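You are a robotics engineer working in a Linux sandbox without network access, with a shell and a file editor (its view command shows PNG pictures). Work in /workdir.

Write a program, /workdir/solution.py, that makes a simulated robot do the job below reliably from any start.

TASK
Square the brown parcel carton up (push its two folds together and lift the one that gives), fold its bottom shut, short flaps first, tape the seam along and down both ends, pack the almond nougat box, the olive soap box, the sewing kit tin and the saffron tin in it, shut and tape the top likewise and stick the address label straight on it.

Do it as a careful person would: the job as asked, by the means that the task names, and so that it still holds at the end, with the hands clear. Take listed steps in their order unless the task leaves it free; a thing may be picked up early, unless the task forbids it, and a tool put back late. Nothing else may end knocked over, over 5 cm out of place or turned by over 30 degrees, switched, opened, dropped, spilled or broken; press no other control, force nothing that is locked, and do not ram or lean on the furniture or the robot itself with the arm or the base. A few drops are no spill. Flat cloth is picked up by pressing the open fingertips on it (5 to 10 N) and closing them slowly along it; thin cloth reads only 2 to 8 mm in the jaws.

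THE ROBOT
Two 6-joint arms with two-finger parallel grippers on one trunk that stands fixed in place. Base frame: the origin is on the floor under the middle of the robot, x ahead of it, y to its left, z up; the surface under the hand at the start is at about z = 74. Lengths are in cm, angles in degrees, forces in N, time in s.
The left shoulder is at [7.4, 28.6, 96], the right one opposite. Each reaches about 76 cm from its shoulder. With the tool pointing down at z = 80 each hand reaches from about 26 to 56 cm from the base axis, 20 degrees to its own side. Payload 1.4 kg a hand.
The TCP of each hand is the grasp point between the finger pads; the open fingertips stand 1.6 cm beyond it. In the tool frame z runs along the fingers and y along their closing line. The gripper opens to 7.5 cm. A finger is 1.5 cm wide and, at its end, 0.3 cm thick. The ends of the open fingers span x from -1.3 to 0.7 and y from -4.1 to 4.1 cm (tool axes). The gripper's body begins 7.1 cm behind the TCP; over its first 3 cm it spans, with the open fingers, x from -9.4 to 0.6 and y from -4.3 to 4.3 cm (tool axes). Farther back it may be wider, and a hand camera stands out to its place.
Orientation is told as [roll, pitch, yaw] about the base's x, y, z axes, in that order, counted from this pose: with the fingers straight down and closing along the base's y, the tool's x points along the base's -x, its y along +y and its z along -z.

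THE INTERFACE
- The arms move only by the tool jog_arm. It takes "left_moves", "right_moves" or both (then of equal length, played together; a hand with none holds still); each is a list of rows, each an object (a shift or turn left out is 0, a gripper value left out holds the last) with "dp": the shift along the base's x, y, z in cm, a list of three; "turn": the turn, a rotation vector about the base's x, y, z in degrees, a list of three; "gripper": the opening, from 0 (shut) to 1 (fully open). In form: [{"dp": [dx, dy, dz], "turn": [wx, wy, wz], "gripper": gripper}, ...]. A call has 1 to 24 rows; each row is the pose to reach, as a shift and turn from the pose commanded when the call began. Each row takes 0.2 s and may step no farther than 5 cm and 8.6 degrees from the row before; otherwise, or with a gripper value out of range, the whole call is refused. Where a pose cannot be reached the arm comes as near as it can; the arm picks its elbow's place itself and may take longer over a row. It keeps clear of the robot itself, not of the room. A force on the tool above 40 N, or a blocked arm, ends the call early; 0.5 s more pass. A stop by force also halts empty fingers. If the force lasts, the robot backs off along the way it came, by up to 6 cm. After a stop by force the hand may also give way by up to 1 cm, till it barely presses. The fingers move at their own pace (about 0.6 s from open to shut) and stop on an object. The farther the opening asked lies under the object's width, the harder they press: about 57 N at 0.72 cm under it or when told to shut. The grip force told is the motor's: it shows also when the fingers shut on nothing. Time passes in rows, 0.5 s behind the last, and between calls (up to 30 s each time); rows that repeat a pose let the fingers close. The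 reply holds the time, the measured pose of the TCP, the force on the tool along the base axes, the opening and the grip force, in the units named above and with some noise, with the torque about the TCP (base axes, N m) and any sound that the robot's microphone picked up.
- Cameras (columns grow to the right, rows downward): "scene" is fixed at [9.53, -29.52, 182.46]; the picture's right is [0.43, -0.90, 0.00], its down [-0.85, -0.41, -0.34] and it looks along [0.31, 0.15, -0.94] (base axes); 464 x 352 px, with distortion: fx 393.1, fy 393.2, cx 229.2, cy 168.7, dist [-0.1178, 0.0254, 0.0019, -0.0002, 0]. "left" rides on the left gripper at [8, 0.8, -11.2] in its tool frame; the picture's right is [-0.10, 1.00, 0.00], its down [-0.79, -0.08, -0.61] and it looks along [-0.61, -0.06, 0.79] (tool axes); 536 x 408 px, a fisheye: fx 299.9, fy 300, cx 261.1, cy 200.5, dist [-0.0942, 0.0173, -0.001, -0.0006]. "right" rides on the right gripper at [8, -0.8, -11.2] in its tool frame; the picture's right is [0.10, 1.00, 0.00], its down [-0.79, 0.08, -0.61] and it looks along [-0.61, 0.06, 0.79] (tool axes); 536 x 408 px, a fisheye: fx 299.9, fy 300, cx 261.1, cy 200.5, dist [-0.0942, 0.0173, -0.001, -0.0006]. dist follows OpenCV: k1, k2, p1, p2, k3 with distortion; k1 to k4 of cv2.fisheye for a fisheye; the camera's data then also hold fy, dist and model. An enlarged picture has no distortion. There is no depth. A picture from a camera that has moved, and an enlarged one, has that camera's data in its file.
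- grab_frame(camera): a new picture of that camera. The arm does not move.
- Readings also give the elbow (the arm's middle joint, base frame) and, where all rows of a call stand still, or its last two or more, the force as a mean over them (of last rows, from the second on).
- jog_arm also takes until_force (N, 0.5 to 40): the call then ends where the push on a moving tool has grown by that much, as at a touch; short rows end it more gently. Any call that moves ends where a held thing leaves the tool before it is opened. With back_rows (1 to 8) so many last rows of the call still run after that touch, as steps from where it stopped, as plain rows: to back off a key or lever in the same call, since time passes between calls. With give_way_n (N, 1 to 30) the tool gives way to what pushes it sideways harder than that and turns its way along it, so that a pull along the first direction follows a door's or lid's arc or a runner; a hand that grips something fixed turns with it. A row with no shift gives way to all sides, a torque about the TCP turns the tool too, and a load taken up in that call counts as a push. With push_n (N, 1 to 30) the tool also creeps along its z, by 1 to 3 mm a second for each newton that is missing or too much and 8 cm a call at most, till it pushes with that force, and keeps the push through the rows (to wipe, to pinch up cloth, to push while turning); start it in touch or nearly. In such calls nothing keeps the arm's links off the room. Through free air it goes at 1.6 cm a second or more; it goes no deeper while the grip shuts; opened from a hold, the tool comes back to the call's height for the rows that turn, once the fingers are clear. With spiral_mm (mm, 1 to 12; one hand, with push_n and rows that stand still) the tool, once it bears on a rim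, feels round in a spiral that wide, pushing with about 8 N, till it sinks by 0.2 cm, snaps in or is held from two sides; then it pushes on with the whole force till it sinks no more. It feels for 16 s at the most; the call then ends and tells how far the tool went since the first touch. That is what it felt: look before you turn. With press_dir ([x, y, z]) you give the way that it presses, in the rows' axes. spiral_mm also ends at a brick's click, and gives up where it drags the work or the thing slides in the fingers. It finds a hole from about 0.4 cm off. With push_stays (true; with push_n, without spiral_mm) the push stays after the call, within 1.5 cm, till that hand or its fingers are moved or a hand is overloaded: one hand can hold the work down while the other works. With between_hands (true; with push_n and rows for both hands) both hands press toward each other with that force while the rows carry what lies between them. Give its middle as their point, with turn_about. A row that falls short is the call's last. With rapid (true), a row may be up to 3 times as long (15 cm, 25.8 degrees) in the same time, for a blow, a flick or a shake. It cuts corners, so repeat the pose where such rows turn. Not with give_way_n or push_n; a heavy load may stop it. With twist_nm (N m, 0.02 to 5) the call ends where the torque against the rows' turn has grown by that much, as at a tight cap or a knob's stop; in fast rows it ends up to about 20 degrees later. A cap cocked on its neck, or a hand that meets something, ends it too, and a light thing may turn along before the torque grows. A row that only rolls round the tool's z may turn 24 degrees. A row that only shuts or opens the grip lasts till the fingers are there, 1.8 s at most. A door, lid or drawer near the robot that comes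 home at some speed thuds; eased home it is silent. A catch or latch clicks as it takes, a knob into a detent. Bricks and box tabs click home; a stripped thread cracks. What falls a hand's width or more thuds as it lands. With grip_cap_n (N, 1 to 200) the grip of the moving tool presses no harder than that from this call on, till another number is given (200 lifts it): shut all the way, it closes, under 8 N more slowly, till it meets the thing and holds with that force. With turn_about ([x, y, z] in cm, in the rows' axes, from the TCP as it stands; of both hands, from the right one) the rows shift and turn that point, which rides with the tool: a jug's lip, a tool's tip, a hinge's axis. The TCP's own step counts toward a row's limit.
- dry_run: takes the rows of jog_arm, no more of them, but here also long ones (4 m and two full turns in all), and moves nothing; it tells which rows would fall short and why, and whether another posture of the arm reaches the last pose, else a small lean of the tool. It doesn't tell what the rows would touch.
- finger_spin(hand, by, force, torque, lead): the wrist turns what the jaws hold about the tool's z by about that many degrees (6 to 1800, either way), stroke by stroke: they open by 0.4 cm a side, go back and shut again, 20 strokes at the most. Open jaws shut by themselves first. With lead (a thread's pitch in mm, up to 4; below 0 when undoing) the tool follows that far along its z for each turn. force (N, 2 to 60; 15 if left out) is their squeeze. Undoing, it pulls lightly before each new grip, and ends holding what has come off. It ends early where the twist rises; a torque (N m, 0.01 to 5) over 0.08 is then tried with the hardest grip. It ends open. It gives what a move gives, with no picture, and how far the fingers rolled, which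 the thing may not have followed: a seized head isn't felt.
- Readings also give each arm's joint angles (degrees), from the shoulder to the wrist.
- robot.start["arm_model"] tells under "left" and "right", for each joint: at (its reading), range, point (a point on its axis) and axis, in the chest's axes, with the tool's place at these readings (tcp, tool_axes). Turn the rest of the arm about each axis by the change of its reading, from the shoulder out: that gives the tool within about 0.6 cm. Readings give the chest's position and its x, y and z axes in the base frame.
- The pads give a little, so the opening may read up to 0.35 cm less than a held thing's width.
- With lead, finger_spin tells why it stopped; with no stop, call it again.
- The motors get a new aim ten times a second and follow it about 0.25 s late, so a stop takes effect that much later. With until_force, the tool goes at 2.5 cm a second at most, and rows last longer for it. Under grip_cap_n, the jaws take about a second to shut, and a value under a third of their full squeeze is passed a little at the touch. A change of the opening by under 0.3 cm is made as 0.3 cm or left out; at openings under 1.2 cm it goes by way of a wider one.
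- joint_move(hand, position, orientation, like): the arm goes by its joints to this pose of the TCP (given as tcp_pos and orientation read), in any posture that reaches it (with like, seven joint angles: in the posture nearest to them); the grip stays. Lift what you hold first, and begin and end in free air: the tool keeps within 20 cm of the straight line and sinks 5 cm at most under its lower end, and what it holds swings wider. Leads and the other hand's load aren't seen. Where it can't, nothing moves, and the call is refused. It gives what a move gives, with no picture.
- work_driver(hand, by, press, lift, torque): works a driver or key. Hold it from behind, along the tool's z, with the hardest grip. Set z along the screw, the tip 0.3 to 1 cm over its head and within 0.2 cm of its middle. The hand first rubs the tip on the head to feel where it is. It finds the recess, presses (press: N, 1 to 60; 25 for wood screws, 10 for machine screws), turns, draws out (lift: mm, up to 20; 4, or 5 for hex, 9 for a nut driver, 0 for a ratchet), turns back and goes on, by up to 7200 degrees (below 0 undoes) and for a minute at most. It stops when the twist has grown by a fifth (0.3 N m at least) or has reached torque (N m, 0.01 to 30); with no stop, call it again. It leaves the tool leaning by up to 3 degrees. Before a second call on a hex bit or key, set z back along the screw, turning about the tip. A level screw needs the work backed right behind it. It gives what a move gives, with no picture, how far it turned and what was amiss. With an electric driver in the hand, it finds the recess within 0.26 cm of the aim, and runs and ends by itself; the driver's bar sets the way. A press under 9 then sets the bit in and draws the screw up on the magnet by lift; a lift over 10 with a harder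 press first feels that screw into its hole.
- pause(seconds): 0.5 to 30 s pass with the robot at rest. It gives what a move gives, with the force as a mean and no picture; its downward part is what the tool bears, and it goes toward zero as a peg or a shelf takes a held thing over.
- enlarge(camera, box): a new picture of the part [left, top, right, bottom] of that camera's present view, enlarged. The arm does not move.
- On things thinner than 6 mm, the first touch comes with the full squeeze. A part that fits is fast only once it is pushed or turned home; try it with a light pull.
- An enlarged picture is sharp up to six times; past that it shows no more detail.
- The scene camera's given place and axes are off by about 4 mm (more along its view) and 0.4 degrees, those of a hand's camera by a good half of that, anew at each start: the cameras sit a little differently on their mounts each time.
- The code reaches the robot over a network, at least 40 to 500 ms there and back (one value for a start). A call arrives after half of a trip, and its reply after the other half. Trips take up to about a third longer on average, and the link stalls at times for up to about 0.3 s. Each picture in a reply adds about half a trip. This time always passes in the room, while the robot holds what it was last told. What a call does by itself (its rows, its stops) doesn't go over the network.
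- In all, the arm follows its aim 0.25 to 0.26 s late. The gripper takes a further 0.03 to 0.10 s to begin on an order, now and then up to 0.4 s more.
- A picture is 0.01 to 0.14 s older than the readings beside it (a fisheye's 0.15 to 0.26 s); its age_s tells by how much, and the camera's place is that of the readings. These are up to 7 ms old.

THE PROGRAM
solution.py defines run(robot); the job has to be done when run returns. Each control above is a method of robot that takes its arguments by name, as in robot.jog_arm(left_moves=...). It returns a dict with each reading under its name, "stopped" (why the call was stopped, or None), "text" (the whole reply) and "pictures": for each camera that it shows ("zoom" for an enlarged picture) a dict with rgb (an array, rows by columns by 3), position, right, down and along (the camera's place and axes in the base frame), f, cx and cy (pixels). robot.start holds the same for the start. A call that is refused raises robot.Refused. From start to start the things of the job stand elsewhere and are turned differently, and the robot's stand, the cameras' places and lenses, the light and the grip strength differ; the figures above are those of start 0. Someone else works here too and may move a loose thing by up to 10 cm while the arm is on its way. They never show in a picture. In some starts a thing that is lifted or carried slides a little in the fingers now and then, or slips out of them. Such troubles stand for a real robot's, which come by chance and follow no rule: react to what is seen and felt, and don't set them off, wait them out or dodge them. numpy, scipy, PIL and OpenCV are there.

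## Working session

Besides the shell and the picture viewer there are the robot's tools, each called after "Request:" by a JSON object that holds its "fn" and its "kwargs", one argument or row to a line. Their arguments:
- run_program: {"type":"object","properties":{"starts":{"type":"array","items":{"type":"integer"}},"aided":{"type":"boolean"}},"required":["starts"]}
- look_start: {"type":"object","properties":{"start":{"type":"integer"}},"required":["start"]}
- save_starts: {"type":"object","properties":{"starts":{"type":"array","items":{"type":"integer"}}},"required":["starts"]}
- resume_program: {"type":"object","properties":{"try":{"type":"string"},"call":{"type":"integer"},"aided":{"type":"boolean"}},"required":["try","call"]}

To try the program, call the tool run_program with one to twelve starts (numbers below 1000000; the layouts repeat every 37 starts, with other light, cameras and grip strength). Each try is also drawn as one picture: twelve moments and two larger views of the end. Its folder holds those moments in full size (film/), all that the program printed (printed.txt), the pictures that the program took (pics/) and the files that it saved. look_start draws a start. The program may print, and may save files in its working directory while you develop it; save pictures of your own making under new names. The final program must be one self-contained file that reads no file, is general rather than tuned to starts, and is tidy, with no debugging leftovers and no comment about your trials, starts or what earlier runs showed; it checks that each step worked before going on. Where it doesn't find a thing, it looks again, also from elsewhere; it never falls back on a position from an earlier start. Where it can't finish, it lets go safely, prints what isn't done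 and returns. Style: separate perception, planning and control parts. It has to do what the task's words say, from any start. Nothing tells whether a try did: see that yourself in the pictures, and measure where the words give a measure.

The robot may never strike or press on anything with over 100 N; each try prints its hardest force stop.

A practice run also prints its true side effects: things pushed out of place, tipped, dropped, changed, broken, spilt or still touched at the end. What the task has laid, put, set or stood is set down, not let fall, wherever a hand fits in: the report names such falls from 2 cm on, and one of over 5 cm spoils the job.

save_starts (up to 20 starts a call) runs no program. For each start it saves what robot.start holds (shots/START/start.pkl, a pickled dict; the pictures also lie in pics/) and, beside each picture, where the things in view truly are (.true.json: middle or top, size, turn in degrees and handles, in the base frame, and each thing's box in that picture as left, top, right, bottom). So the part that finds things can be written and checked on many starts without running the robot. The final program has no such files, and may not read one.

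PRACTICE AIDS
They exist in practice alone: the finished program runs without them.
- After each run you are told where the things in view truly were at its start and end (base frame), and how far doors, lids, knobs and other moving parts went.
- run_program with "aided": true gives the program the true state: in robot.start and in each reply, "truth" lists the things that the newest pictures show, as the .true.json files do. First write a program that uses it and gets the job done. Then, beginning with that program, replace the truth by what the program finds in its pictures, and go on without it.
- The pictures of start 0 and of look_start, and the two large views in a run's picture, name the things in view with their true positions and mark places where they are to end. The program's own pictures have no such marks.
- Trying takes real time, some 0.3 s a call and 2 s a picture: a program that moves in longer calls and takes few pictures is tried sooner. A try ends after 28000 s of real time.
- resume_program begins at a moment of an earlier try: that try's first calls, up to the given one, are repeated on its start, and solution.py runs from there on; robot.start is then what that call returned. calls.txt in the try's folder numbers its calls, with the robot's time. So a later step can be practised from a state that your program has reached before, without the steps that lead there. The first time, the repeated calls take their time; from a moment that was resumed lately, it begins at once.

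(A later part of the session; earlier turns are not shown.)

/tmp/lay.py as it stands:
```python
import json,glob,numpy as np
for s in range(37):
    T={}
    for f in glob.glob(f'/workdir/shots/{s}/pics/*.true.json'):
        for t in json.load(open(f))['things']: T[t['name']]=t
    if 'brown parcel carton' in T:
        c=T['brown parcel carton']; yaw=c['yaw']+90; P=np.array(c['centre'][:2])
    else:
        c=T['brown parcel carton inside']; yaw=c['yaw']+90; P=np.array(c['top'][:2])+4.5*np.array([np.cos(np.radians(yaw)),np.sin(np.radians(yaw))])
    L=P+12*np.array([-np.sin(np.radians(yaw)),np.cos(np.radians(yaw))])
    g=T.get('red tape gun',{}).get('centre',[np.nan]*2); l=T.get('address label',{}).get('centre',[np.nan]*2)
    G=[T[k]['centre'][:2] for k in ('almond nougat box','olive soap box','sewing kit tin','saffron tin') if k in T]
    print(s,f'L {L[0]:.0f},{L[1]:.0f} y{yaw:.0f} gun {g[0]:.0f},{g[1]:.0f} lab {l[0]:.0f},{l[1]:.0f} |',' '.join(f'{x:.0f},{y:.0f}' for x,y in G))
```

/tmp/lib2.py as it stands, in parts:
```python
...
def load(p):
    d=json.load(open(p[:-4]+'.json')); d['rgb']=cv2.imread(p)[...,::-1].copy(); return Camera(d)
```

```bash
cd /workdir; cat src/plan.py src/control.py
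```

```text
# ======================================================================================
# Planning: the robot is a set of balls (x, y, z, radius), the room a set of blocks
# ======================================================================================

FINGER_END = np.array([(x, y, 1.6) for x in (-1.3, 0.7) for y in (-0.3, 0.3)])
HAND_BODY = np.array(
    [(x, y, -8.6, 1.5) for x in (-7.9, -4.4, -0.9) for y in (-2.8, 0, 2.8)]
    + [(x, y, -7.2, 0.1) for x in (-9.3, -7, -4.4, -2, 0.5) for y in (-4.2, 4.2)]
    + [(-9.3, y, -7.2, 0.1) for y in (-2, 0, 2)]
    + [(-4.4, 0, -12.5, 3.7), (-4.4, 0, -16.6, 3.7), (1, 0, -13, 1.5), (4, 0, -13, 1.5), (8, 0, -12, 2.6)])
UPPER_ARM_BODY = np.array([(0, 0, z, 4.2) for z in (0, 7, 14, 20, 26.4)])
FOREARM_BODY = np.array([(x, 0, 6, 3.7) for x in (3, 7, 11, 15, 20, 24.5)])


def block(T, size):
    return T, np.asarray(size, float) / 2


def span(low, high):
    return block(pose((vec(*low) + vec(*high)) / 2), vec(*high) - vec(*low))


def placed(T, balls):
    return np.column_stack([apply(T, balls[:, :3]), balls[:, 3]])


def finger_balls(opening, tips):
    balls = []
    for s in ((0.0, 0.18) if tips else ()) + (0.36, 0.55, 0.78):
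        half = (1 - s) * (opening / 2 + 0.2) + s * 3.9
        balls += [(x, y, 1.6 - 8.7 * s, 0.1) for x in (0.6, -0.4 - 2.8 * s, -1.3 - 5.7 * s) for y in (-half, half)]
    return np.array(balls)


class Body:
    """One arm with its hand at some opening, and whatever it holds (balls in the tool frame)."""

    def __init__(self, hand, opening=0.0, held=None, tips=True):
        self.hand = hand
        self.tool = np.vstack([finger_balls(opening, tips), HAND_BODY] + ([] if held is None else [held]))

    def at_joints(self, q):
        _, shoulder, elbow, _, _, tcp = arm_frames(self.hand, q)
        return np.vstack([placed(tcp, self.tool), placed(elbow, FOREARM_BODY), placed(shoulder, UPPER_ARM_BODY)])

    def at(self, T):
        return self.at_joints(joints_for(self.hand, T)[0])


class Obstacles:
    """Blocks, and the balls of the other arm, to keep clear of."""

    def __init__(self, blocks, balls=None):
        self.middles = np.array([T[:3, 3] for T, _ in blocks])
        self.axes = np.array([T[:3, :3] for T, _ in blocks])
        self.halves = np.array([half for _, half in blocks])
        self.balls = balls

    def gap(self, balls):
        d = np.abs((balls[None, :, :3] - self.middles[:, None]) @ self.axes) - self.halves[:, None]
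        least = (np.linalg.norm(np.maximum(d, 0), axis=2) + np.minimum(d.max(axis=2), 0) - balls[:, 3]).min()
        return least if self.balls is None else min(least, arms_gap(balls, self.balls))


def arms_gap(A, B):
    return (cdist(A[:, :3], B[:, :3]) - A[:, 3:] - B[:, 3]).min() - 1.0


def margin(body, stroke, enough=-99.0):
    """The least room (cm) that a stroke of (pose, obstacles) leaves to them and to the arm's limits."""
    solved = [joints_for(body.hand, T) for T, _ in stroke]
    least = min(spare for _, spare in solved) / 4
    for (q, _), (_, obstacles) in zip(solved, stroke):
        if least < enough:
            break
        least = min(least, obstacles.gap(body.at_joints(q)))
    return least


def best_of(body, options, stroke, ample=1.5):
    """Of (cost, choice) options the choice whose stroke leaves most room for the least cost, and that room."""
    score, found = -99.0, (None, -99.0)
    for cost, choice in sorted(options, key=lambda option: option[0]):
        if ample - cost <= score:
            break
        room = margin(body, stroke(choice), score + cost)
        if min(room, ample) - cost > score:
            score, found = min(room, ample) - cost, (choice, room)
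    return found


def touching(point, R, push):
    """TCP pose with the foremost corner of the shut fingertips, along push, at this point."""
    ahead = FINGER_END @ (R.T @ np.asarray(push, float))
    weight = np.exp(6 * (ahead - ahead.max()) / np.linalg.norm(push))
    return pose(np.asarray(point, float) - R @ (weight @ FINGER_END / weight.sum()), R)


def pushing(hand, point, R, push, force):
    """Command that has the shut fingertips push along push with this force at this point."""
    return pressing(hand, touching(point, R, push), force * unit(push), point)


def joint_line(qa, qb, every):
    n = max(1, math.ceil(np.abs((qb - qa) * vec(1.6, 1.5, 1.2, 1, 1, 0.8)).max() / every))
    return [qa + (qb - qa) * k / n for k in range(1, n + 1)]


def rest_pose(hand):
    """Folded up, where the arm hides little of the table."""
    return pose((24, 29, 108), down(0, 30)) if hand == "left" else pose((18, -50, 106), down(-55, 30))


def route(body, A, B, obstacles):
    """Joint way points from A to B through free air, and the room by which the way falls short."""
    hand = body.hand
    poses = [A, B]
    for T in (A, B):
        back = T @ pose((0, 0, -7))
        poses += [back, shifted(T, 6 * EZ), shifted(T, 13 * EZ), shifted(back, 10 * EZ), shifted(T, 22 * EZ)]
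    side = -MIRROR[hand]
    poses += [rest_pose(hand)] + [pose((x, side * y, z), down(side * (y - 30), lean))
                                  for x, y, z, lean in ((36, 28, 100, 10), (38, 26, 112, 55), (42, 8, 112, 55))]
    solved = [joints_for(hand, T) for T in poses]
    nodes = [np.clip(q, JOINT_LOW, JOINT_HIGH) for k, (q, spare) in enumerate(solved) if k < 2 or spare > 1]
    ends = [(T[:3, 3], obstacles.gap(body.at_joints(q))) for T, q in zip((A, B), nodes)]

    def lack(qa, qb):
        worst = 0.0
        for q in joint_line(qa, qb, 4.0):
            tcp = arm_frames(hand, q)[-1][:3, 3]
            wanted = min([2.5] + [gap - 0.4 + 0.12 * np.linalg.norm(tcp - p) for p, gap in ends])
            worst = max(worst, wanted - obstacles.gap(body.at_joints(q)))
        return worst

    lacks = {}
    costs = np.array([[np.abs(qa - qb).max() + 0.3 * np.abs(qa - qb).sum() + 5 for qb in nodes] for qa in nodes])
    while True:
        before = dijkstra(costs, indices=0, return_predecessors=True)[1]
        way = [1]
        while way[0] != 0:
            way.insert(0, before[way[0]])
        edges = list(zip(way, way[1:]))
        unknown = [edge for edge in edges if edge not in lacks]
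        if not unknown:
            return [nodes[k] for k in way], max(lacks[edge] for edge in edges)
        for i, j in unknown:
            lacks[i, j] = lacks[j, i] = lack(nodes[i], nodes[j])
            costs[i, j] = costs[j, i] = costs[i, j] + 400 * lacks[i, j] + 1000 * (lacks[i, j] > 1)


# --------------------------------------------------------------------------------------
# The things of the job
# --------------------------------------------------------------------------------------

LONG, SHORT, WALL, FLAP, CARD = 24.35, 17.35, 10.1, 8.5, 0.35
SIDES = {"left": (EY, LONG), "right": (-EY, LONG), "far": (EX, SHORT), "near": (-EX, SHORT)}


class Carton:
    """The squared carton. Its frame lies amid the walls, y along the long ones, z along the tube.

    upper and lower hold how far the flaps at its +z and -z ends are folded in (90: shut)."""

    def __init__(self, T, upper=0.0, lower=0.0):
        self.T = T
        self.upper, self.lower = dict.fromkeys(SIDES, upper), dict.fromkeys(SIDES, lower)

    @property
    def yaw(self):
        return yaw_of(self.T[:3, 1]) - 90

    def moved(self, T):
        other = Carton(T)
        other.upper, other.lower = dict(self.upper), dict(self.lower)
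        return other

    def outward(self, side):
        return self.T[:3, :3] @ SIDES[side][0]

    def flap_frame(self, side, angle, end=1):
        """Frame on a flap's crease: z along the flap, x out of its outer face."""
        out, across = SIDES[side]
        x, z = out * cosd(angle) + end * EZ * sind(angle), end * EZ * cosd(angle) - out * sind(angle)
        lift = CARD * (side in ("near", "far"))
        return self.T @ pose(out * across / 2 + end * EZ * (WALL / 2 + lift), np.column_stack([x, np.cross(z, x), z]))

    def blocks(self, without=()):
        found = []
        for side, (out, across) in SIDES.items():
            width = LONG + SHORT - across
            wall = self.flap_frame(side, 0)
            found.append(block(pose(apply(self.T, out * across / 2), wall[:3, :3]), (CARD, width, WALL)))
            for end, angles in ((1, self.upper), (-1, self.lower)):
                if end < 0 or side not in without:
                    middle = self.flap_frame(side, angles[side], end) @ pose((0, 0, FLAP / 2))
                    found.append(block(middle, (CARD, width, FLAP)))
        return found


def carton_pose(x, y, yaw, tilt=90.0, legs=FLAP):
    """The carton on the table: lying with its +z end to the robot (tilt 0), standing (90), or between."""
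    below = WALL / 2 + legs
    height = (SHORT + CARD) / 2 * abs(cosd(tilt)) + below * sind(tilt)
    return pose((x, y, TABLE + height), rot(EZ, yaw) @ rot(EY, tilt - 90))


class Room:
    """What is known to stand around: lists of blocks by name, and the carton."""

    def __init__(self):
        self.things = {"table": [span((17, -120, 60), (120, 80, TABLE))],
                       "trunk": [span((-20, -52, 60), (15.5, 52, 85)), span((-20, -5, 60), (3, 5, 170))],
                       "wall": [span((-40, 42, 60), (120, 90, 170))]}
        self.carton = None

    def blocks(self, without=()):
        found = [b for name, blocks in self.things.items() if name not in without for b in blocks]
        if self.carton is not None and "carton" not in without:
            found += self.carton.blocks(without)
        return found

    def around(self, carton, without=(), balls=None):
        """Obstacles with the carton at another place."""
        return Obstacles(self.blocks(("carton", *without)) + carton.blocks(without), balls)


# ======================================================================================
# Control
# ======================================================================================

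class Failure(Exception):
    """A step could not be done."""


def other(hand):
    return HANDS[hand == "left"]


class Arms:
    """Moves the two arms and keeps track of what they were last told."""

    def __init__(self, robot, room):
        self.robot, self.room = robot, room
        self.state = dict(robot.start)
        self.aim = {hand: self.at(hand) for hand in HANDS}
        self.held = dict.fromkeys(HANDS)
        self.weight = dict.fromkeys(HANDS)
        self.heard = []

    def at(self, hand):
        R = Rotation.from_euler("xyz", self.state[hand + "_orientation"], degrees=True).as_matrix()
        return pose(self.state[hand + "_tcp_pos"], R @ TOOL_DOWN)

    def fingertip(self, hand):
        return apply(self.at(hand), FINGER_END.mean(axis=0))

    def opening(self, hand):
        return self.state[hand + "_opening"]

    def force(self, hand):
        return vec(*self.state[hand + "_ft_force"])

    def body(self, hand, opening=None, tips=True):
        return Body(hand, self.opening(hand) if opening is None else opening, self.held[hand], tips)

    def obstacles(self, hand=None, without=()):
        """The room and, if a hand is named, the other arm as it stands."""
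        balls = None if hand is None else self.body(other(hand)).at(self.at(other(hand)))
        return Obstacles(self.room.blocks(without), balls)

    def call(self, name, **arguments):
        reply = getattr(self.robot, name)(**arguments)
        self.state.update(reply)
        self.heard += [sound.strip() for sound in (reply.get("heard") or "").split(",") if sound.strip()]
        return reply

    def look(self, camera):
        return Camera(self.call("grab_frame", camera=camera)["pictures"][camera])

    def enlarge(self, camera, box):
        return Camera(self.call("enlarge", camera=camera, box=[int(b) for b in box])["pictures"]["zoom"])

    def wait(self, seconds):
        while seconds >= 0.5:
            self.call("pause", seconds=min(seconds, 30))
            seconds -= 30

    def bearing(self, hand, T, loads=()):
        """The command that holds the hand at T with what it carries, and with these further loads."""
        carried = [] if self.weight[hand] is None else [(self.weight[hand][0] * EZ, apply(T, self.weight[hand][1]))]
        return exerting(hand, T, carried + list(loads))

    def play(self, rows, grip=None, **options):
        """Send rows of poses, as many for each hand. Returns None, or why the arms stopped short."""
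        for first in range(0, len(next(iter(rows.values()))), 24):
            moves = {}
            for hand, poses in rows.items():
                A = self.aim[hand]
                jaws = {"gripper": grip[hand] / 7.5} if grip and hand in grip else {}
                moves[hand + "_moves"] = [dict(dp=(T[:3, 3] - A[:3, 3]).tolist(),
                                               turn=rotvec(T[:3, :3] @ A[:3, :3].T).tolist(), **jaws)
                                          for T in poses[first:first + 24]]
            reply = self.call("jog_arm", **moves, **options)
            stop = reply["stopped"] or next((key for key in reply if "out of reach" in key), None)
            for hand, poses in rows.items():
                self.aim[hand] = self.bearing(hand, self.at(hand)) if stop else poses[first:first + 24][-1]
            if stop:
                return stop
        return None

    def move(self, ways, step=3.0, turn=6.0, hold=1, grip=None, **options):
        """Go through way points, a list for each hand, on straight lines and in step with each other."""
        rows = {hand: [] for hand in ways}
        last = {hand: self.aim[hand] for hand in ways}
        for k in range(max(len(way) for way in ways.values())):
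            goal = {hand: way[min(k, len(way) - 1)] for hand, way in ways.items()}
            count = max(1, *(math.ceil(max(d / step, a / turn) - 1e-6) for d, a in
                             (apart(last[hand], goal[hand]) for hand in ways)))
            for hand in ways:
                rows[hand] += [blend(last[hand], goal[hand], (i + 1) / count) for i in range(count)]
            last = goal
        return self.play({hand: rows[hand] + [last[hand]] * hold for hand in ways}, grip, **options)

    def grip(self, hand, opening, force=200, hold=2):
        self.move({hand: [self.aim[hand]]}, hold=hold, grip={hand: opening}, grip_cap_n=force)
        return self.opening(hand)

    def travel(self, goals, grip=None, without=()):
        """Bring hands to these poses through free air, round whatever is in the way."""
        for attempt in range(3):
            stop = None
            for ways in self.schedule(goals, grip or {}, without):
                ways = {hand: [self.bearing(hand, arm_frames(hand, q)[-1]) for q in way] for hand, way in ways.items()}
                slow = any(self.weight[hand] for hand in ways)
                stop = stop or self.move(ways, step=3.5 if slow else 4.8, turn=5.0 if slow else 7.5, grip=grip)
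            if stop is None:
                return self.true_up(goals)
        raise Failure("an arm cannot get to where it is needed")

    def true_up(self, goals):
        """In free air: take up what the readings still differ from these poses."""
        gaps = {hand: apart(self.at(hand), T) for hand, T in goals.items()}
        astray = [hand for hand, (distance, angle) in gaps.items() if distance > 0.7 or angle > 2.5]
        for hand in astray:
            self.aim[hand] = self.bearing(hand, self.at(hand))
        if astray:
            self.move({hand: [self.bearing(hand, goals[hand])] for hand in astray})

    def schedule(self, goals, grip, without):
        """Joint rows for the hands: together if they stay apart, else one after the other."""
        bodies = {hand: self.body(hand, max(self.opening(hand), grip.get(hand, 0))) for hand in HANDS}
        blocks, plans = self.room.blocks(without), []
        for order in itertools.permutations(goals):
            stands, ways, worst = {hand: self.at(hand) for hand in HANDS}, {}, 0.0
            for hand in order:
                obstacles = Obstacles(blocks, bodies[other(hand)].at(stands[other(hand)]))
                nodes, lack = route(bodies[hand], stands[hand], goals[hand], obstacles)
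                ways[hand] = [q for qa, qb in zip(nodes, nodes[1:]) for q in joint_line(qa, qb, 6.5)]
                stands[hand], worst = goals[hand], max(worst, lack)
            plans.append((worst, ways))
            if worst < 0.3:
                break
        ways = min(plans, key=lambda plan: plan[0])[1]
        if len(ways) == 2:
            count = max(len(way) for way in ways.values())
            even = {hand: [way[math.ceil((k + 1) * len(way) / count) - 1] for k in range(count)]
                    for hand, way in ways.items()}
            if all(arms_gap(bodies["left"].at_joints(a), bodies["right"].at_joints(b)) > 2
                   for a, b in zip(even["left"], even["right"])):
                return [even]
        return [{hand: way} for hand, way in ways.items()]
```

```bash
cd /workdir; cat src/dev.py src/strokes.py src/skills.py src/e_sq.py
```

```text
# ---- development only ----
import pickle
np.set_printoptions(suppress=True, linewidth=200, precision=2)
_Arms = Arms
class Arms(_Arms):
    def __init__(self, robot, room):
        super().__init__(robot, room)
        self.n = globals().get('N0', 0); self.log = []; self.extra = None
        if globals().get('AIM0'): self.aim = {h: np.array(T) for h, T in AIM0.items()}
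    def call(self, name, **k):
        r = super().call(name, **k); self.n += 1
        if r.get('heard'): print('  HEARD', self.n, r['heard'])
        if r.get('stopped'): print('  STOP', self.n, r['stopped'][:110])
        for key in r:
            if 'out of reach' in key: print('  SHORT', self.n, key[:5], r[key][:110])
        return r
    def play(self, rows, grip=None, **o):
        for h, P in rows.items():
            m = min((reach(h, T), k) for k, T in enumerate(P))
            if m[0] < -1.5: print('  !! reach', self.n, h, round(m[0], 1), np.round(joints_for(h, P[m[1]])[0]))
        s = super().play(rows, grip, **o)
        self.log.append((self.n, dict(self.aim))); pickle.dump(self.log, open('log.pkl', 'wb'))
        return s
    def truth(self):
        return {t["name"].replace("brown parcel carton ", ""): t for t in self.state.get("truth", [])}
    def show(self, tag="", hands=HANDS):
        s = f"[{self.n}] {tag}"
        for h in hands:
            T, A = self.at(h), self.aim[h]
            s += f" | {h[0]} {np.round(T[:3, 3], 1)} e{np.round(T[:3, 3] - A[:3, 3], 1)} r{np.round(rotvec(T[:3, :3] @ A[:3, :3].T), 0)} F{np.round(self.force(h), 0)} o{self.opening(h)}"
        print(s)
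    def zoom_at(self, P, r):
        if not hasattr(self, 'scene'): self.scene = self.look('scene')
        s = self.scene; u, v = s.project(np.array(P, float)); k = r * s.f[0] / np.linalg.norm(np.array(P) - s.T[:3, 3])
        return self.enlarge("scene", [max(0, u - k), max(0, v - k * .76), min(464, u + k), min(352, v + k * .76)])
_route = route
def route(body, A, B, obstacles):
    nodes, lack = _route(body, A, B, obstacles)
    if lack > .8: print('  route lacks', body.hand, round(lack, 1), len(nodes))
    return nodes, lack
def leaflet_blocks(foot, y, yaw=0):
    return [block(pose((foot, y, TABLE), rot(EZ, yaw) @ rot(EY, 32)) @ pose((5, 0, 15.5)), (10, 41, 31.5))]
def room7():
    r = Room()
    r.things.update(wall=[span((-40, 54, 60), (120, 90, 170))], leaflet=leaflet_blocks(72, -3.5), gun=[block(pose((48, 26.3, 76.9)), (30.7, 12.5, 5.8))], feeder=[block(pose((53.1, 42.5, 77.7)), (16, 12, 7.6))],
                    goods=[span((30, -55, 74), (66, -27, 77.6))], rest=[span((30, -100, 74), (70, -55, 82))])
    return r
def flaps(a, tag=''):
    a.look('scene'); T = a.truth()
    print(f"[{a.n}] {tag}", {k.replace(" flap", "").replace("bottom", "b").replace("top", "t"): round(t["now"]) for k, t in T.items() if "now" in t and (abs(t["now"]) > 3 and "back wall" not in k)}, T.get("inside", {}).get("top"), T.get("inside", {}).get("yaw"))
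def boxrep(a, tag=''):
    a.look('scene'); T = a.truth(); g = lambda k, f: T.get(k, {}).get(f)
    ax = g('left wall', 'axis') or g('right wall', 'axis') or [0, 0, 0]
    print(f'[{a.n}]', tag, 'L', g('left wall', 'centre'), 'R', g('right wall', 'centre'), 'sq', g('left wall', 'now') or g('right wall', 'now'), 'tilt', round(math.degrees(math.atan2(ax[2], -ax[0]))),
          '| tips', *[np.round(a.fingertip(h), 1) for h in HANDS], 'F', *[np.round(a.force(h)) for h in HANDS])


# --------------------------------------------------------------------------------------
# Strokes
# --------------------------------------------------------------------------------------

def tool_options(yaw=0.0, lean=10.0, side=0.0):
    """Tool orientations as (cost, rotation); the nearer to the one named, the cheaper."""
    return [(abs(dy) / 120 + abs(dl) / 80 + abs(ds) / 80, down(yaw + dy, lean + dl, side + ds))
            for dy in (0, -15, 15, -30, 30, -50, 50, -75, 75) for dl in (0, -15, 15, 30, 45)
            for ds in (0, -10, 10, -25, 25, -45, 45) if abs(side + ds) <= 65 and lean + dl <= 80]


def glide(carton, start, end, legs, count):
    """The carton between two (x, y, yaw, tilt) placings, always just on the table."""
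    return [carton.moved(carton_pose(*(vec(*start) + s * (vec(*end) - vec(*start))), legs))
            for s in np.linspace(0, 1, count)]


def flap_hold(carton, slant, along, flip, bend=0.0):
    """TCP pose that pinches the far upper flap, which is bent outward by this much."""
    R = tool_axes(-cosd(slant) * EZ - sind(slant) * EY, flip * EX)
    return carton.flap_frame("far", -bend) @ pose((0, along, FLAP - 2.3), R)


def plan_flap_hold(room, cartons):
    """The hand and its grip on the far flap with which it can follow the carton through these placings."""
    obstacles = [room.around(carton, ["far"]) for carton in cartons]

    def stroke(choice):
        *grip, bend = choice
        first, last = flap_hold(cartons[0], *grip, bend), flap_hold(cartons[-1], *grip)
        return ([(first, obstacles[0]), (shifted(first, 5 * cartons[0].flap_frame("far", -bend)[:3, 2]), obstacles[0]),
                 (last, obstacles[-1]), (shifted(last, 4.5 * EZ), obstacles[-1])]
                + [(flap_hold(carton, *grip), around) for carton, around in zip(cartons[1:-1], obstacles[1:-1])])

    options = [(abs(slant) / 200 + abs(along) / 12 + bend / 40, (slant, along, flip, bend))
               for slant in range(-65, 70, 10) for along in (0, 3, -3, 6, -6) for flip in (1, -1) for bend in (5, 15, 25)]
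    plans = [(best_of(Body(hand, 3.0), options, stroke, 2.0), hand) for hand in HANDS]
    (choice, spare), hand = max(plans, key=lambda plan: plan[0][1])
    return hand, choice, spare


def together(commands):
    return {hand: [command[hand] for command in commands] for hand in commands[0]}


def stand_up(arms, start, end, legs):
    room = arms.room
    cartons = glide(room.carton, start, end, legs, 10)
    hand, (*grip, bend), spare = plan_flap_hold(room, cartons[::3])
    print('grip', hand, grip, bend, spare)
    first, last = flap_hold(cartons[0], *grip, bend), flap_hold(cartons[-1], *grip)
    arms.travel({hand: shifted(first, 5 * cartons[0].flap_frame("far", -bend)[:3, 2]), other(hand): rest_pose(other(hand))}, grip={hand: 5.0})
    arms.move({hand: [first]}, step=1.5)
    print(arms.grip(hand, 0, 35, hold=5)); boxrep(arms, 'pinched')
    way = [arms.bearing(hand, shifted(flap_hold(carton, *grip, max(bend - 8 * k, 4)), 0.8 * EZ), [(1.2 * EZ, carton.T[:3, 3])])
           for k, carton in enumerate(cartons)][1:]
    for k in (0, 3, 6):
        arms.move({hand: way[k:k + 3]}, step=2.0, turn=4.0); boxrep(arms, 'up')
    arms.move({hand: [shifted(last, -0.3 * EZ)]}, step=0.6); boxrep(arms, 'down')
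    room.carton = cartons[-1]
    arms.grip(hand, 3.5)
    arms.move({hand: [shifted(last, 4.5 * EZ)]}); boxrep(arms, 'off'); flaps(arms)


def lay_down(arms, start, end):
    room = arms.room
    spot = vec(-5.5, 0, 0.5)
    first, last = room.carton, room.carton.moved(carton_pose(*end, 0) @ pose(R=rot(EY, 180)))
    turned = lambda hand, R, yaw: rot(EZ, 0.5 * (yaw - start[2])) @ R
    p0, p1 = apply(first.T, spot), apply(last.T, spot)
    top = TABLE + 21.0
    path = [(p0, start[2]), (np.r_[0.7 * p0[:2] + 0.3 * p1[:2], top], start[2]), (np.r_[p1[:2], top], end[2]), (p1 + 3 * EZ, end[2]), (p1, end[2])]
    def command(hand, R, middle, yaw, force, out=0.0):
        inward = MIRROR[hand] * heading(yaw + 90)
        point = middle - inward * (LONG / 2 + 0.1 + out)
        return pressing(hand, touching(point, turned(hand, R, yaw), inward), force * inward + 0.6 * (force > 0) * EZ, point)
    axes = {}
    for hand in HANDS:
        A, B = room.around(first), room.around(last)
        def stroke(R):
            return [(command(hand, R, *path[0], 0, 3), A), (command(hand, R, *path[0], 0), A), (command(hand, R, *path[-1], 0), B),
                    (command(hand, R, *path[2], 0), B), (command(hand, R, *path[-1], 0, 3), B)]
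        axes[hand], spare = best_of(Body(hand, tips=False), tool_options(start[2] / 2, 10, MIRROR[hand] * 55), stroke, 1.2)
        print(hand, spare, axes[hand][:, 2])
    both = lambda *a: {hand: command(hand, axes[hand], *a) for hand in HANDS}
    arms.travel(both(*path[0], 0, 3), grip=dict.fromkeys(HANDS, 0))
    arms.move(together([both(*path[0], 0), both(*path[0], 15)]), step=1.2, turn=3, grip_cap_n=200); boxrep(arms, 'pinched')
    arms.move(together([both(*p, 15) for p in path[1:3]]), step=1.2, hold=3); boxrep(arms, 'hang')
    arms.move(together([both(*p, 15) for p in path[3:]]), step=1.0); boxrep(arms, 'laid')
    arms.move(together([both(*path[-1], 0), both(*path[-1], 0, 3)]), step=1.2, turn=3); boxrep(arms, 'free')
    room.carton = Carton(carton_pose(*end, 0), 0, 90)
def tool_options():
    return [(abs(y)/200+abs(l-10)/100+abs(abs(s)-45)/100,(y,l,s)) for y in range(-90,91,15) for l in (-10,10,30,50) for s in (-55,-45,-20,0,20,45,55)]
def plan_squeeze(a, cartons, spot):
    R={}
    for h in HANDS:
        body=Body(h,tips=False); best=(-99,None)
        obs=[Obstacles(a.room.blocks(['carton'])+c.blocks()) for c in cartons]
        for cost,ch in sorted(tool_options()):
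            if 1.2-cost<best[0]: break
            m=1.2
            for c,o in zip(cartons,obs):
                T=touching(apply(c.T,SIDES[h][0]*12.4+spot),down(*ch),-c.outward(h))
                m=min(m,margin(body,[T],o))
                if m-cost<best[0]: break
            if m-cost>best[0]: best=(m-cost,ch)
        R[h]=down(*best[1]); print(h,best)
    return R
def sq_cmd(R,c,spot,F,out=0,up=0):
    W={}
    for h in HANDS:
        p=apply(c.T,SIDES[h][0]*(12.4+out)+spot); n=-c.outward(h)
        W[h]=pressing(h,touching(p,R[h],n),F*n+up*EZ,p)
    return W
def seq(L): return {h:[w[h] for w in L] for h in HANDS}
def trimmed(W,trim): return {h:pose(T[:3,3]+trim[h][0],from_rotvec(trim[h][1])@T[:3,:3]) for h,T in W.items()}
def get_trim(a,W): return {h:(T[:3,3]-a.at(h)[:3,3],rotvec(T[:3,:3]@a.at(h)[:3,:3].T)) for h,T in W.items()}
def tilt(a,yaw):
    T=a.truth(); ax=T.get('left wall',T.get('right wall',{})).get('axis',[0,0,0]); return round(math.degrees(math.atan2(ax[2],-heading(yaw)@ax)))
```

```bash
cd /workdir; cat src/e_square.py src/e_flap.py src/e_gun.py
```

```text
def put(R, local, p):
    return pose(np.array(p, float) - R @ np.array(local, float), R)

def gap(a):
    return np.linalg.norm(apply(a.at('left'),(0,0,1.6))-apply(a.at('right'),(0,0,1.6)))

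def sq(X,YL,YE,t,f,dn=0,side=None):
    L=vec(X,YL+(YE-YL)*np.clip((t-50)/45,0,1),74); c=L+vec(0,-24-17*cosd(t),17*sind(t)+.5); e=unit(c-L)
    R=down(0,8+min(t,100)*.1,np.interp(t,(0,50,100,130,170),(0,5,-35,-35,-10)) if side is None else side)
    return P('left',L+.4*EY+np.interp(t,(35,50),(0,1.3))*EZ,down(0,8,-22-np.clip(t-30,0,70)*.4),f*e-np.interp(t,(30,40),(1.5,0))*EZ),pressing('right',put(R,(-.3,.6,0),c),-f*e-dn*EZ,c)

def square(a, L0, yaw0, X, YL, YE):
    u0=heading(yaw0-90)
    R0=down(yaw0,8,0)
    hi=lambda h: pose(np.r_[a.at(h)[:2,3],max(94,a.at(h)[2,3])],a.at(h)[:3,:3])
    a.move(left=[hi('left'),tip(L0-1.5*u0+16*EZ,R0),tip(L0-1.5*u0+6*EZ,R0)],right=[hi('right'),tip(L0+42*u0+16*EZ,R0),tip(L0+42*u0+6*EZ,R0)],grip={'left':0,'right':0},hold=1,step=4)
    a.move(left=tip(L0-1.5*u0-.5*EZ,R0),right=tip(L0+42*u0-.5*EZ,R0),hold=1,step=1.5)
    H=7
    def flat(s,f,h,lean):
        yaw=yaw0*(1-s); L=L0+s*(vec(X,YL,74)-L0); e=unit(heading(yaw-90)*41+h*EZ)
        return P('left',L-.4*e,down(yaw,8,-lean),f*e-2*EZ),P('right',L+41.5*e,down(yaw,8,0),-f*e)
    play(a,[flat(0,0,0,0),flat(0,8,0,0),flat(0,8,H,0)]+[flat(s,8,H,22*s*s) for s in (.25,.5,.75,1)],step=1.5)
    g0=gap(a); f0=8
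    for f in (11,14,17,20,23,26,29,32,35):
        play(a,[flat(1,f,H,22)],step=1.5,hold=1); g=gap(a); print(f,round(g-g0,2),end='; ')
        if g<g0-.6: break
        g0=g
    rep(a,'pushed')
    play(a,[sq(X,YL,YE,t,f) for t,f in ((27,min(f,20)),(33,10),(40,6),(50,4))]+[sq(X,YL,YE,t,3 if t<90 else 1.5,np.interp(t,(80,100),(0,3))) for t in range(55,101,5)],step=2); rep(a,'100')

def start_truth(a):
    T=a.truth()
    c=T['inside']; yaw=c['yaw']+90
    L=np.r_[c['top'][:2],74]+4.5*heading(yaw)+12*heading(yaw+90)
    return L,yaw,T['red tape gun']['centre'][1]
C=vec(40.5,-3,92.4)
def sf(h,t,r=6,x=-2.5,side=25,F=0):
    s=-MIRROR[h]
    p=C+vec(x,s*(12.2-r*sind(t)+.5*cosd(t)),r*cosd(t)+.4*sind(t))
    return P(h,p,down(0,12,-s*side),-F*vec(0,s*cosd(t),sind(t)))
def lf(h,t,r=6.5,F=0,y=0):
    s=-1 if h=='left' else 1
    p=C+vec(s*(8.7-r*sind(t)+.8*cosd(t)),y-MIRROR[h]*1.0,.4+r*cosd(t)+.4*sind(t))
    return P(h,p,down(0,10 if h=='left' else 25,MIRROR[h]*38),-F*vec(s*cosd(t),0,sind(t)))
def sg(h,t,r=6,F=0,lean=20):
    s=-MIRROR[h]
    p=C+vec(0,s*(12.2-r*sind(t)+.7*cosd(t)),r*cosd(t)+.4*sind(t))
    return P(h,p,down(-90*s,lean),-F*vec(0,s*cosd(t),sind(t)))
def lg(h,t,r=5.8,F=0,y=0):
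    s=-1 if h=='left' else 1
    p=C+vec(s*(8.7-r*sind(t)+.8*cosd(t)),y,.4+r*cosd(t)+.4*sind(t))
    return P(h,p,down(0,5 if h=='left' else 25-t/6,MIRROR[h]*40),-F*vec(s*cosd(t),0,sind(t)))
def hold(y,z,F=0,lean=35):
    return P('right',C+vec(0,y,z),down(90,lean),-F*EZ)
ROLLER=vec(14.1,-5.1,0); COM=vec(2,0,0)
def gun_at(r,t,g):
    X=-cosd(g)*EZ-sind(g)*t; Y=-cosd(g)*t+sind(g)*EZ
    return pose(r,np.column_stack([X,Y,np.cross(X,Y)]))@pose(-ROLLER)
def loaded(h,T,loads):
    q=joints_for(h,T)[0]; w=np.zeros(6)
    for F,p in loads: w+=np.r_[F,np.cross((p-T[:3,3])/100,F)]
    return arm_frames(h,q+np.degrees(jacobian(h,q).T@w/JOINT_STIFFNESS))[-1]@inv(arm_frames(h,q)[-1])@T
def gtruth(a,tag=''):
    t=a.truth().get('red tape gun'); print(tag,{k:v for k,v in t.items() if k not in('name','box')} if t else None)
GF=pose((-4.5,-1.7,0),down(180))
def gcmd(G,F=(0,0,0),g=GF):
    return loaded('left',G@g,[(vec(0,0,4),apply(G,COM)),(np.array(F,float),apply(G,ROLLER))])
def grep(a,tag,g=GF):
    G=a.at('left')@inv(g); 
    print(f'[{a.n}]',tag,'roller',np.round(apply(G,ROLLER),1),'X',np.round(G[:3,0],2),'F',a.state['left_ft_force'],'M',a.state['left_wrist_torque'],a.state['left_opening'],a.state.get('sound',''))
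def gun_true(a):
    t=a.truth()['red tape gun']; c=np.array(t['centre']); m=np.array(t['handles'][0])
    Y=a.at('left')[:3,1]; d=c-m
    n=unit(np.cross(d,Y)); X=rot(n,-math.degrees(math.atan2(1.7,9.4)))@unit(d)
    return pose(c,np.column_stack([X,np.cross(n,X),n]))
def gun_at2(r,g):
    return gun_at(np.array(r,float),-EY,g)
g57=np.array([[0.9377, 0.1003, 0.3328, -12.7132], [-0.0946, 0.995, -0.0336, -1.6697], [-0.3345, 0.0, 0.9424, -0.622], [0.0, 0.0, 0.0, 1.0]])
g57[:3,:3]=Rotation.from_matrix(g57[:3,:3]).as_matrix()
```

```bash
cd /workdir; ls runs | tail -8; python3 /tmp/lay.py | head -45; cat shots/7/pics/*scene*.true.json | python3 -c "
import json,sys
d=json.load(sys.stdin)
for t in (d if isinstance(d,list) else d['things']): print(t)
" | cut -c1-330
```

```text
077_start7
078_start7
079_start7
080_start7
081_start7
082_start7
083_start7
084_start7
0 L 33,15 y15 gun nan,nan lab 47,42 | 30,-40 44,-32 55,-32 59,-43
1 L 38,11 y3 gun 47,22 lab 58,37 | 44,-51 39,-35 59,-41 58,-27
2 L 41,26 y0 gun 44,36 lab 46,52 | 35,-33 27,-21 47,-31 58,-33
3 L 41,21 y24 gun nan,nan lab 58,49 | 51,-40 47,-28 59,-26 70,-40
4 L 38,5 y-16 gun 40,15 lab 50,32 | 47,-53 35,-49 25,-43 54,-36
5 L 47,19 y-5 gun 51,30 lab 51,46 | 46,-35 33,-28 64,-33 64,-13
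6 L 48,11 y11 gun 48,22 lab 37,37 | 35,-40 58,-48 51,-37 30,-30
7 L 46,16 y0 gun 49,26 lab 50,42 | 60,-44 39,-31 51,-30 36,-47
8 L 48,9 y-8 gun 55,18 lab 56,33 | 46,-52 50,-40 69,-39 66,-28
9 L 43,10 y4 gun 48,20 lab 47,39 | 34,-50 53,-49 41,-36 62,-42
10 L 50,22 y0 gun 42,32 lab 42,49 | 34,-35 30,-22 45,-25 56,-37
11 L 45,6 y-6 gun 47,16 lab 47,32 | 38,-53 36,-40 60,-44 57,-53
12 L 43,11 y7 gun 45,21 lab 39,36 | 33,-49 35,-37 63,-33 46,-44
13 L 39,22 y5 gun 41,31 lab 42,48 | 30,-38 37,-25 54,-27 42,-37
14 L 39,27 y-4 gun nan,nan lab 44,52 | 31,-30 28,-19 44,-23 55,-34
15 L 32,12 y23 gun 43,22 lab 56,37 | 32,-47 36,-34 54,-36 47,-48
16 L 47,17 y-19 gun 46,31 lab 46,49 | 38,-38 29,-24 58,-12 57,-32
17 L 45,7 y11 gun 60,19 lab 62,38 | 46,-45 61,-38 69,-50 70,-26
18 L 36,22 y0 gun 39,32 lab 40,48 | 30,-35 35,-27 54,-27 44,-38
19 L 38,21 y-2 gun 40,31 lab 51,47 | 27,-38 32,-24 56,-34 44,-34
20 L 38,22 y1 gun nan,nan lab 54,47 | 34,-38 33,-24 48,-28 54,-39
21 L 35,17 y5 gun 52,26 lab 42,43 | 48,-33 34,-30 70,-31 62,-45
22 L 36,12 y8 gun 36,22 lab 33,36 | 22,-51 35,-35 56,-34 42,-46
23 L 51,19 y0 gun 52,27 lab 40,43 | 51,-31 38,-41 35,-22 63,-40
24 L 32,21 y2 gun 46,31 lab 50,46 | 36,-38 26,-26 50,-22 50,-38
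25 L 32,12 y4 gun 43,26 lab 40,42 | 54,-30 36,-37 56,-43 27,-35
26 L 52,11 y-18 gun 41,22 lab 39,38 | 34,-48 34,-36 56,-38 46,-42
27 L 41,12 y0 gun 44,22 lab 46,38 | 57,-49 29,-37 57,-34 43,-42
28 L 45,15 y3 gun nan,nan lab 57,42 | 49,-41 38,-30 56,-32 65,-41
29 L 36,7 y13 gun 46,16 lab 37,32 | 31,-47 50,-51 55,-38 45,-39
30 L 51,16 y0 gun 54,26 lab 56,42 | 42,-43 44,-31 69,-36 60,-40
31 L 57,4 y-14 gun 52,16 lab 41,34 | 38,-52 42,-41 53,-41 64,-48
32 L 42,17 y-3 gun 45,26 lab 48,41 | 36,-39 32,-30 48,-36 58,-48
33 L 36,22 y0 gun 39,32 lab 40,48 | 30,-35 44,-38 41,-26 54,-36
34 L 34,19 y-1 gun 38,27 lab 35,42 | 33,-43 34,-35 50,-30 54,-43
35 L 54,23 y-19 gun nan,nan lab 53,54 | 50,-33 43,-21 64,-19 62,-28
36 L 29,4 y27 gun 46,16 lab 37,33 | 28,-41 40,-52 58,-36 57,-58
{'name': 'brown parcel carton', 'centre': [46.0, 4.5, 74.2], 'size': [24.0, 10.1, 0.4], 'yaw': -90.0, 'tilt': 0, 'foot_top_z': [74.0, 74.3]}
{'name': 'almond nougat box', 'centre': [60.4, -43.7, 75.3], 'size': [5.0, 12.5, 2.6], 'yaw': -1.0, 'tilt': 0, 'foot_top_z': [74.0, 76.6], 'box': [332, 180, 379, 219]}
{'name': 'brown parcel carton inside', 'top': [41.5, 4.5, 82.8], 'size': [22.8, 15.8], 'yaw': -90.0}
{'name': 'olive soap box', 'centre': [39.0, -31.2, 75.7], 'size': [5.4, 8.5, 3.4], 'yaw': -88.0, 'tilt': 0, 'foot_top_z': [74.0, 77.4], 'box': [266, 218, 298, 255]}
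{'name': 'sewing kit tin', 'centre': [51.2, -30.5, 75.2], 'size': [5.6, 9.2, 2.4], 'yaw': -71.0, 'tilt': 0, 'foot_top_z': [74.0, 76.4], 'box': [289, 183, 314, 218]}
{'name': 'saffron tin', 'centre': [36.4, -46.7, 75.2], 'size': [4.6, 6.6, 2.4], 'yaw': -98.0, 'tilt': 0, 'foot_top_z': [74.0, 76.4], 'box': [309, 261, 336, 289]}
{'name': 'address label', 'centre': [50.5, 42.5, 81.5], 'size': [7.6, 11.4, 0.0], 'yaw': -90.0, 'tilt': 0, 'foot_top_z': [81.4, 81.6], 'box': [79, 47, 122, 86]}
{'name': 'drawer front panel', 'centre': [38.3, -70.0, 77.6], 'size': [19.0, 2.4, 7.2], 'yaw': -90.0, 'tilt': 0, 'foot_top_z': [74.0, 81.2]}
{'name': 'softener insert', 'centre': [42.5, -53.6, 75.9], 'size': [4.3, 9.0, 3.8], 'yaw': -87.0, 'tilt': 0, 'foot_top_z': [74.0, 77.8], 'box': [339, 252, 372, 289]}
{'name': 'label feeder', 'centre': [53.1, 42.5, 77.7], 'size': [12.0, 11.8, 7.5], 'yaw': -90.0, 'tilt': 0, 'foot_top_z': [74.0, 81.5], 'box': [81, 37, 138, 92]}
{'name': 'liquid detergent gate', 'centre': [55.0, -54.0, 76.8], 'size': [6.9, 1.6, 5.6], 'yaw': -85.0, 'tilt': 0, 'foot_top_z': [74.0, 79.6], 'box': [364, 225, 392, 243]}
{'name': 'red tape gun', 'centre': [49.4, 26.5, 76.9], 'size': [30.7, 12.5, 5.8], 'yaw': 0.0, 'tilt': 0, 'foot_top_z': [74.0, 79.8], 'handles': [[40.0, 24.8, 76.9]], 'box': [112, 68, 187, 146]}
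{'name': 'soap drawer body', 'centre': [54.6, -70.0, 76.4], 'size': [17.0, 20.7, 4.8], 'yaw': -90.0, 'tilt': 0, 'foot_top_z': [74.0, 78.8], 'box': [381, 218, 468, 301]}
{'name': 'bleach insert', 'centre': [41.5, -85.9, 75.9], 'size': [4.3, 6.6, 3.8], 'yaw': -94.0, 'tilt': 0, 'foot_top_z': [74.0, 77.8], 'box': [441, 324, 466, 354]}
{'name': 'brown parcel carton left bottom flap', 'centre': [37.0, 8.0, 74.9], 'handles': [[33.5, 5.3, 75.0]], 'moves': 'turns', 'axis': [0.0, -1.0, 0.03], 'pivot': [41.3, 8.0, 74.9], 'now': 0.0, 'shut_open': [90.0, 0.0], 'box': [136, 142, 197, 195]}
{'name': 'brown parcel carton left wall', 'centre': [46.0, 8.0, 74.9], 'moves': 'turns', 'axis': [-1.0, 0.0, 0.0], 'pivot': [46.0, -0.5, 75.0], 'now': 2.0, 'shut_open': [90.0, 0.0], 'box': [153, 117, 216, 171]}
```

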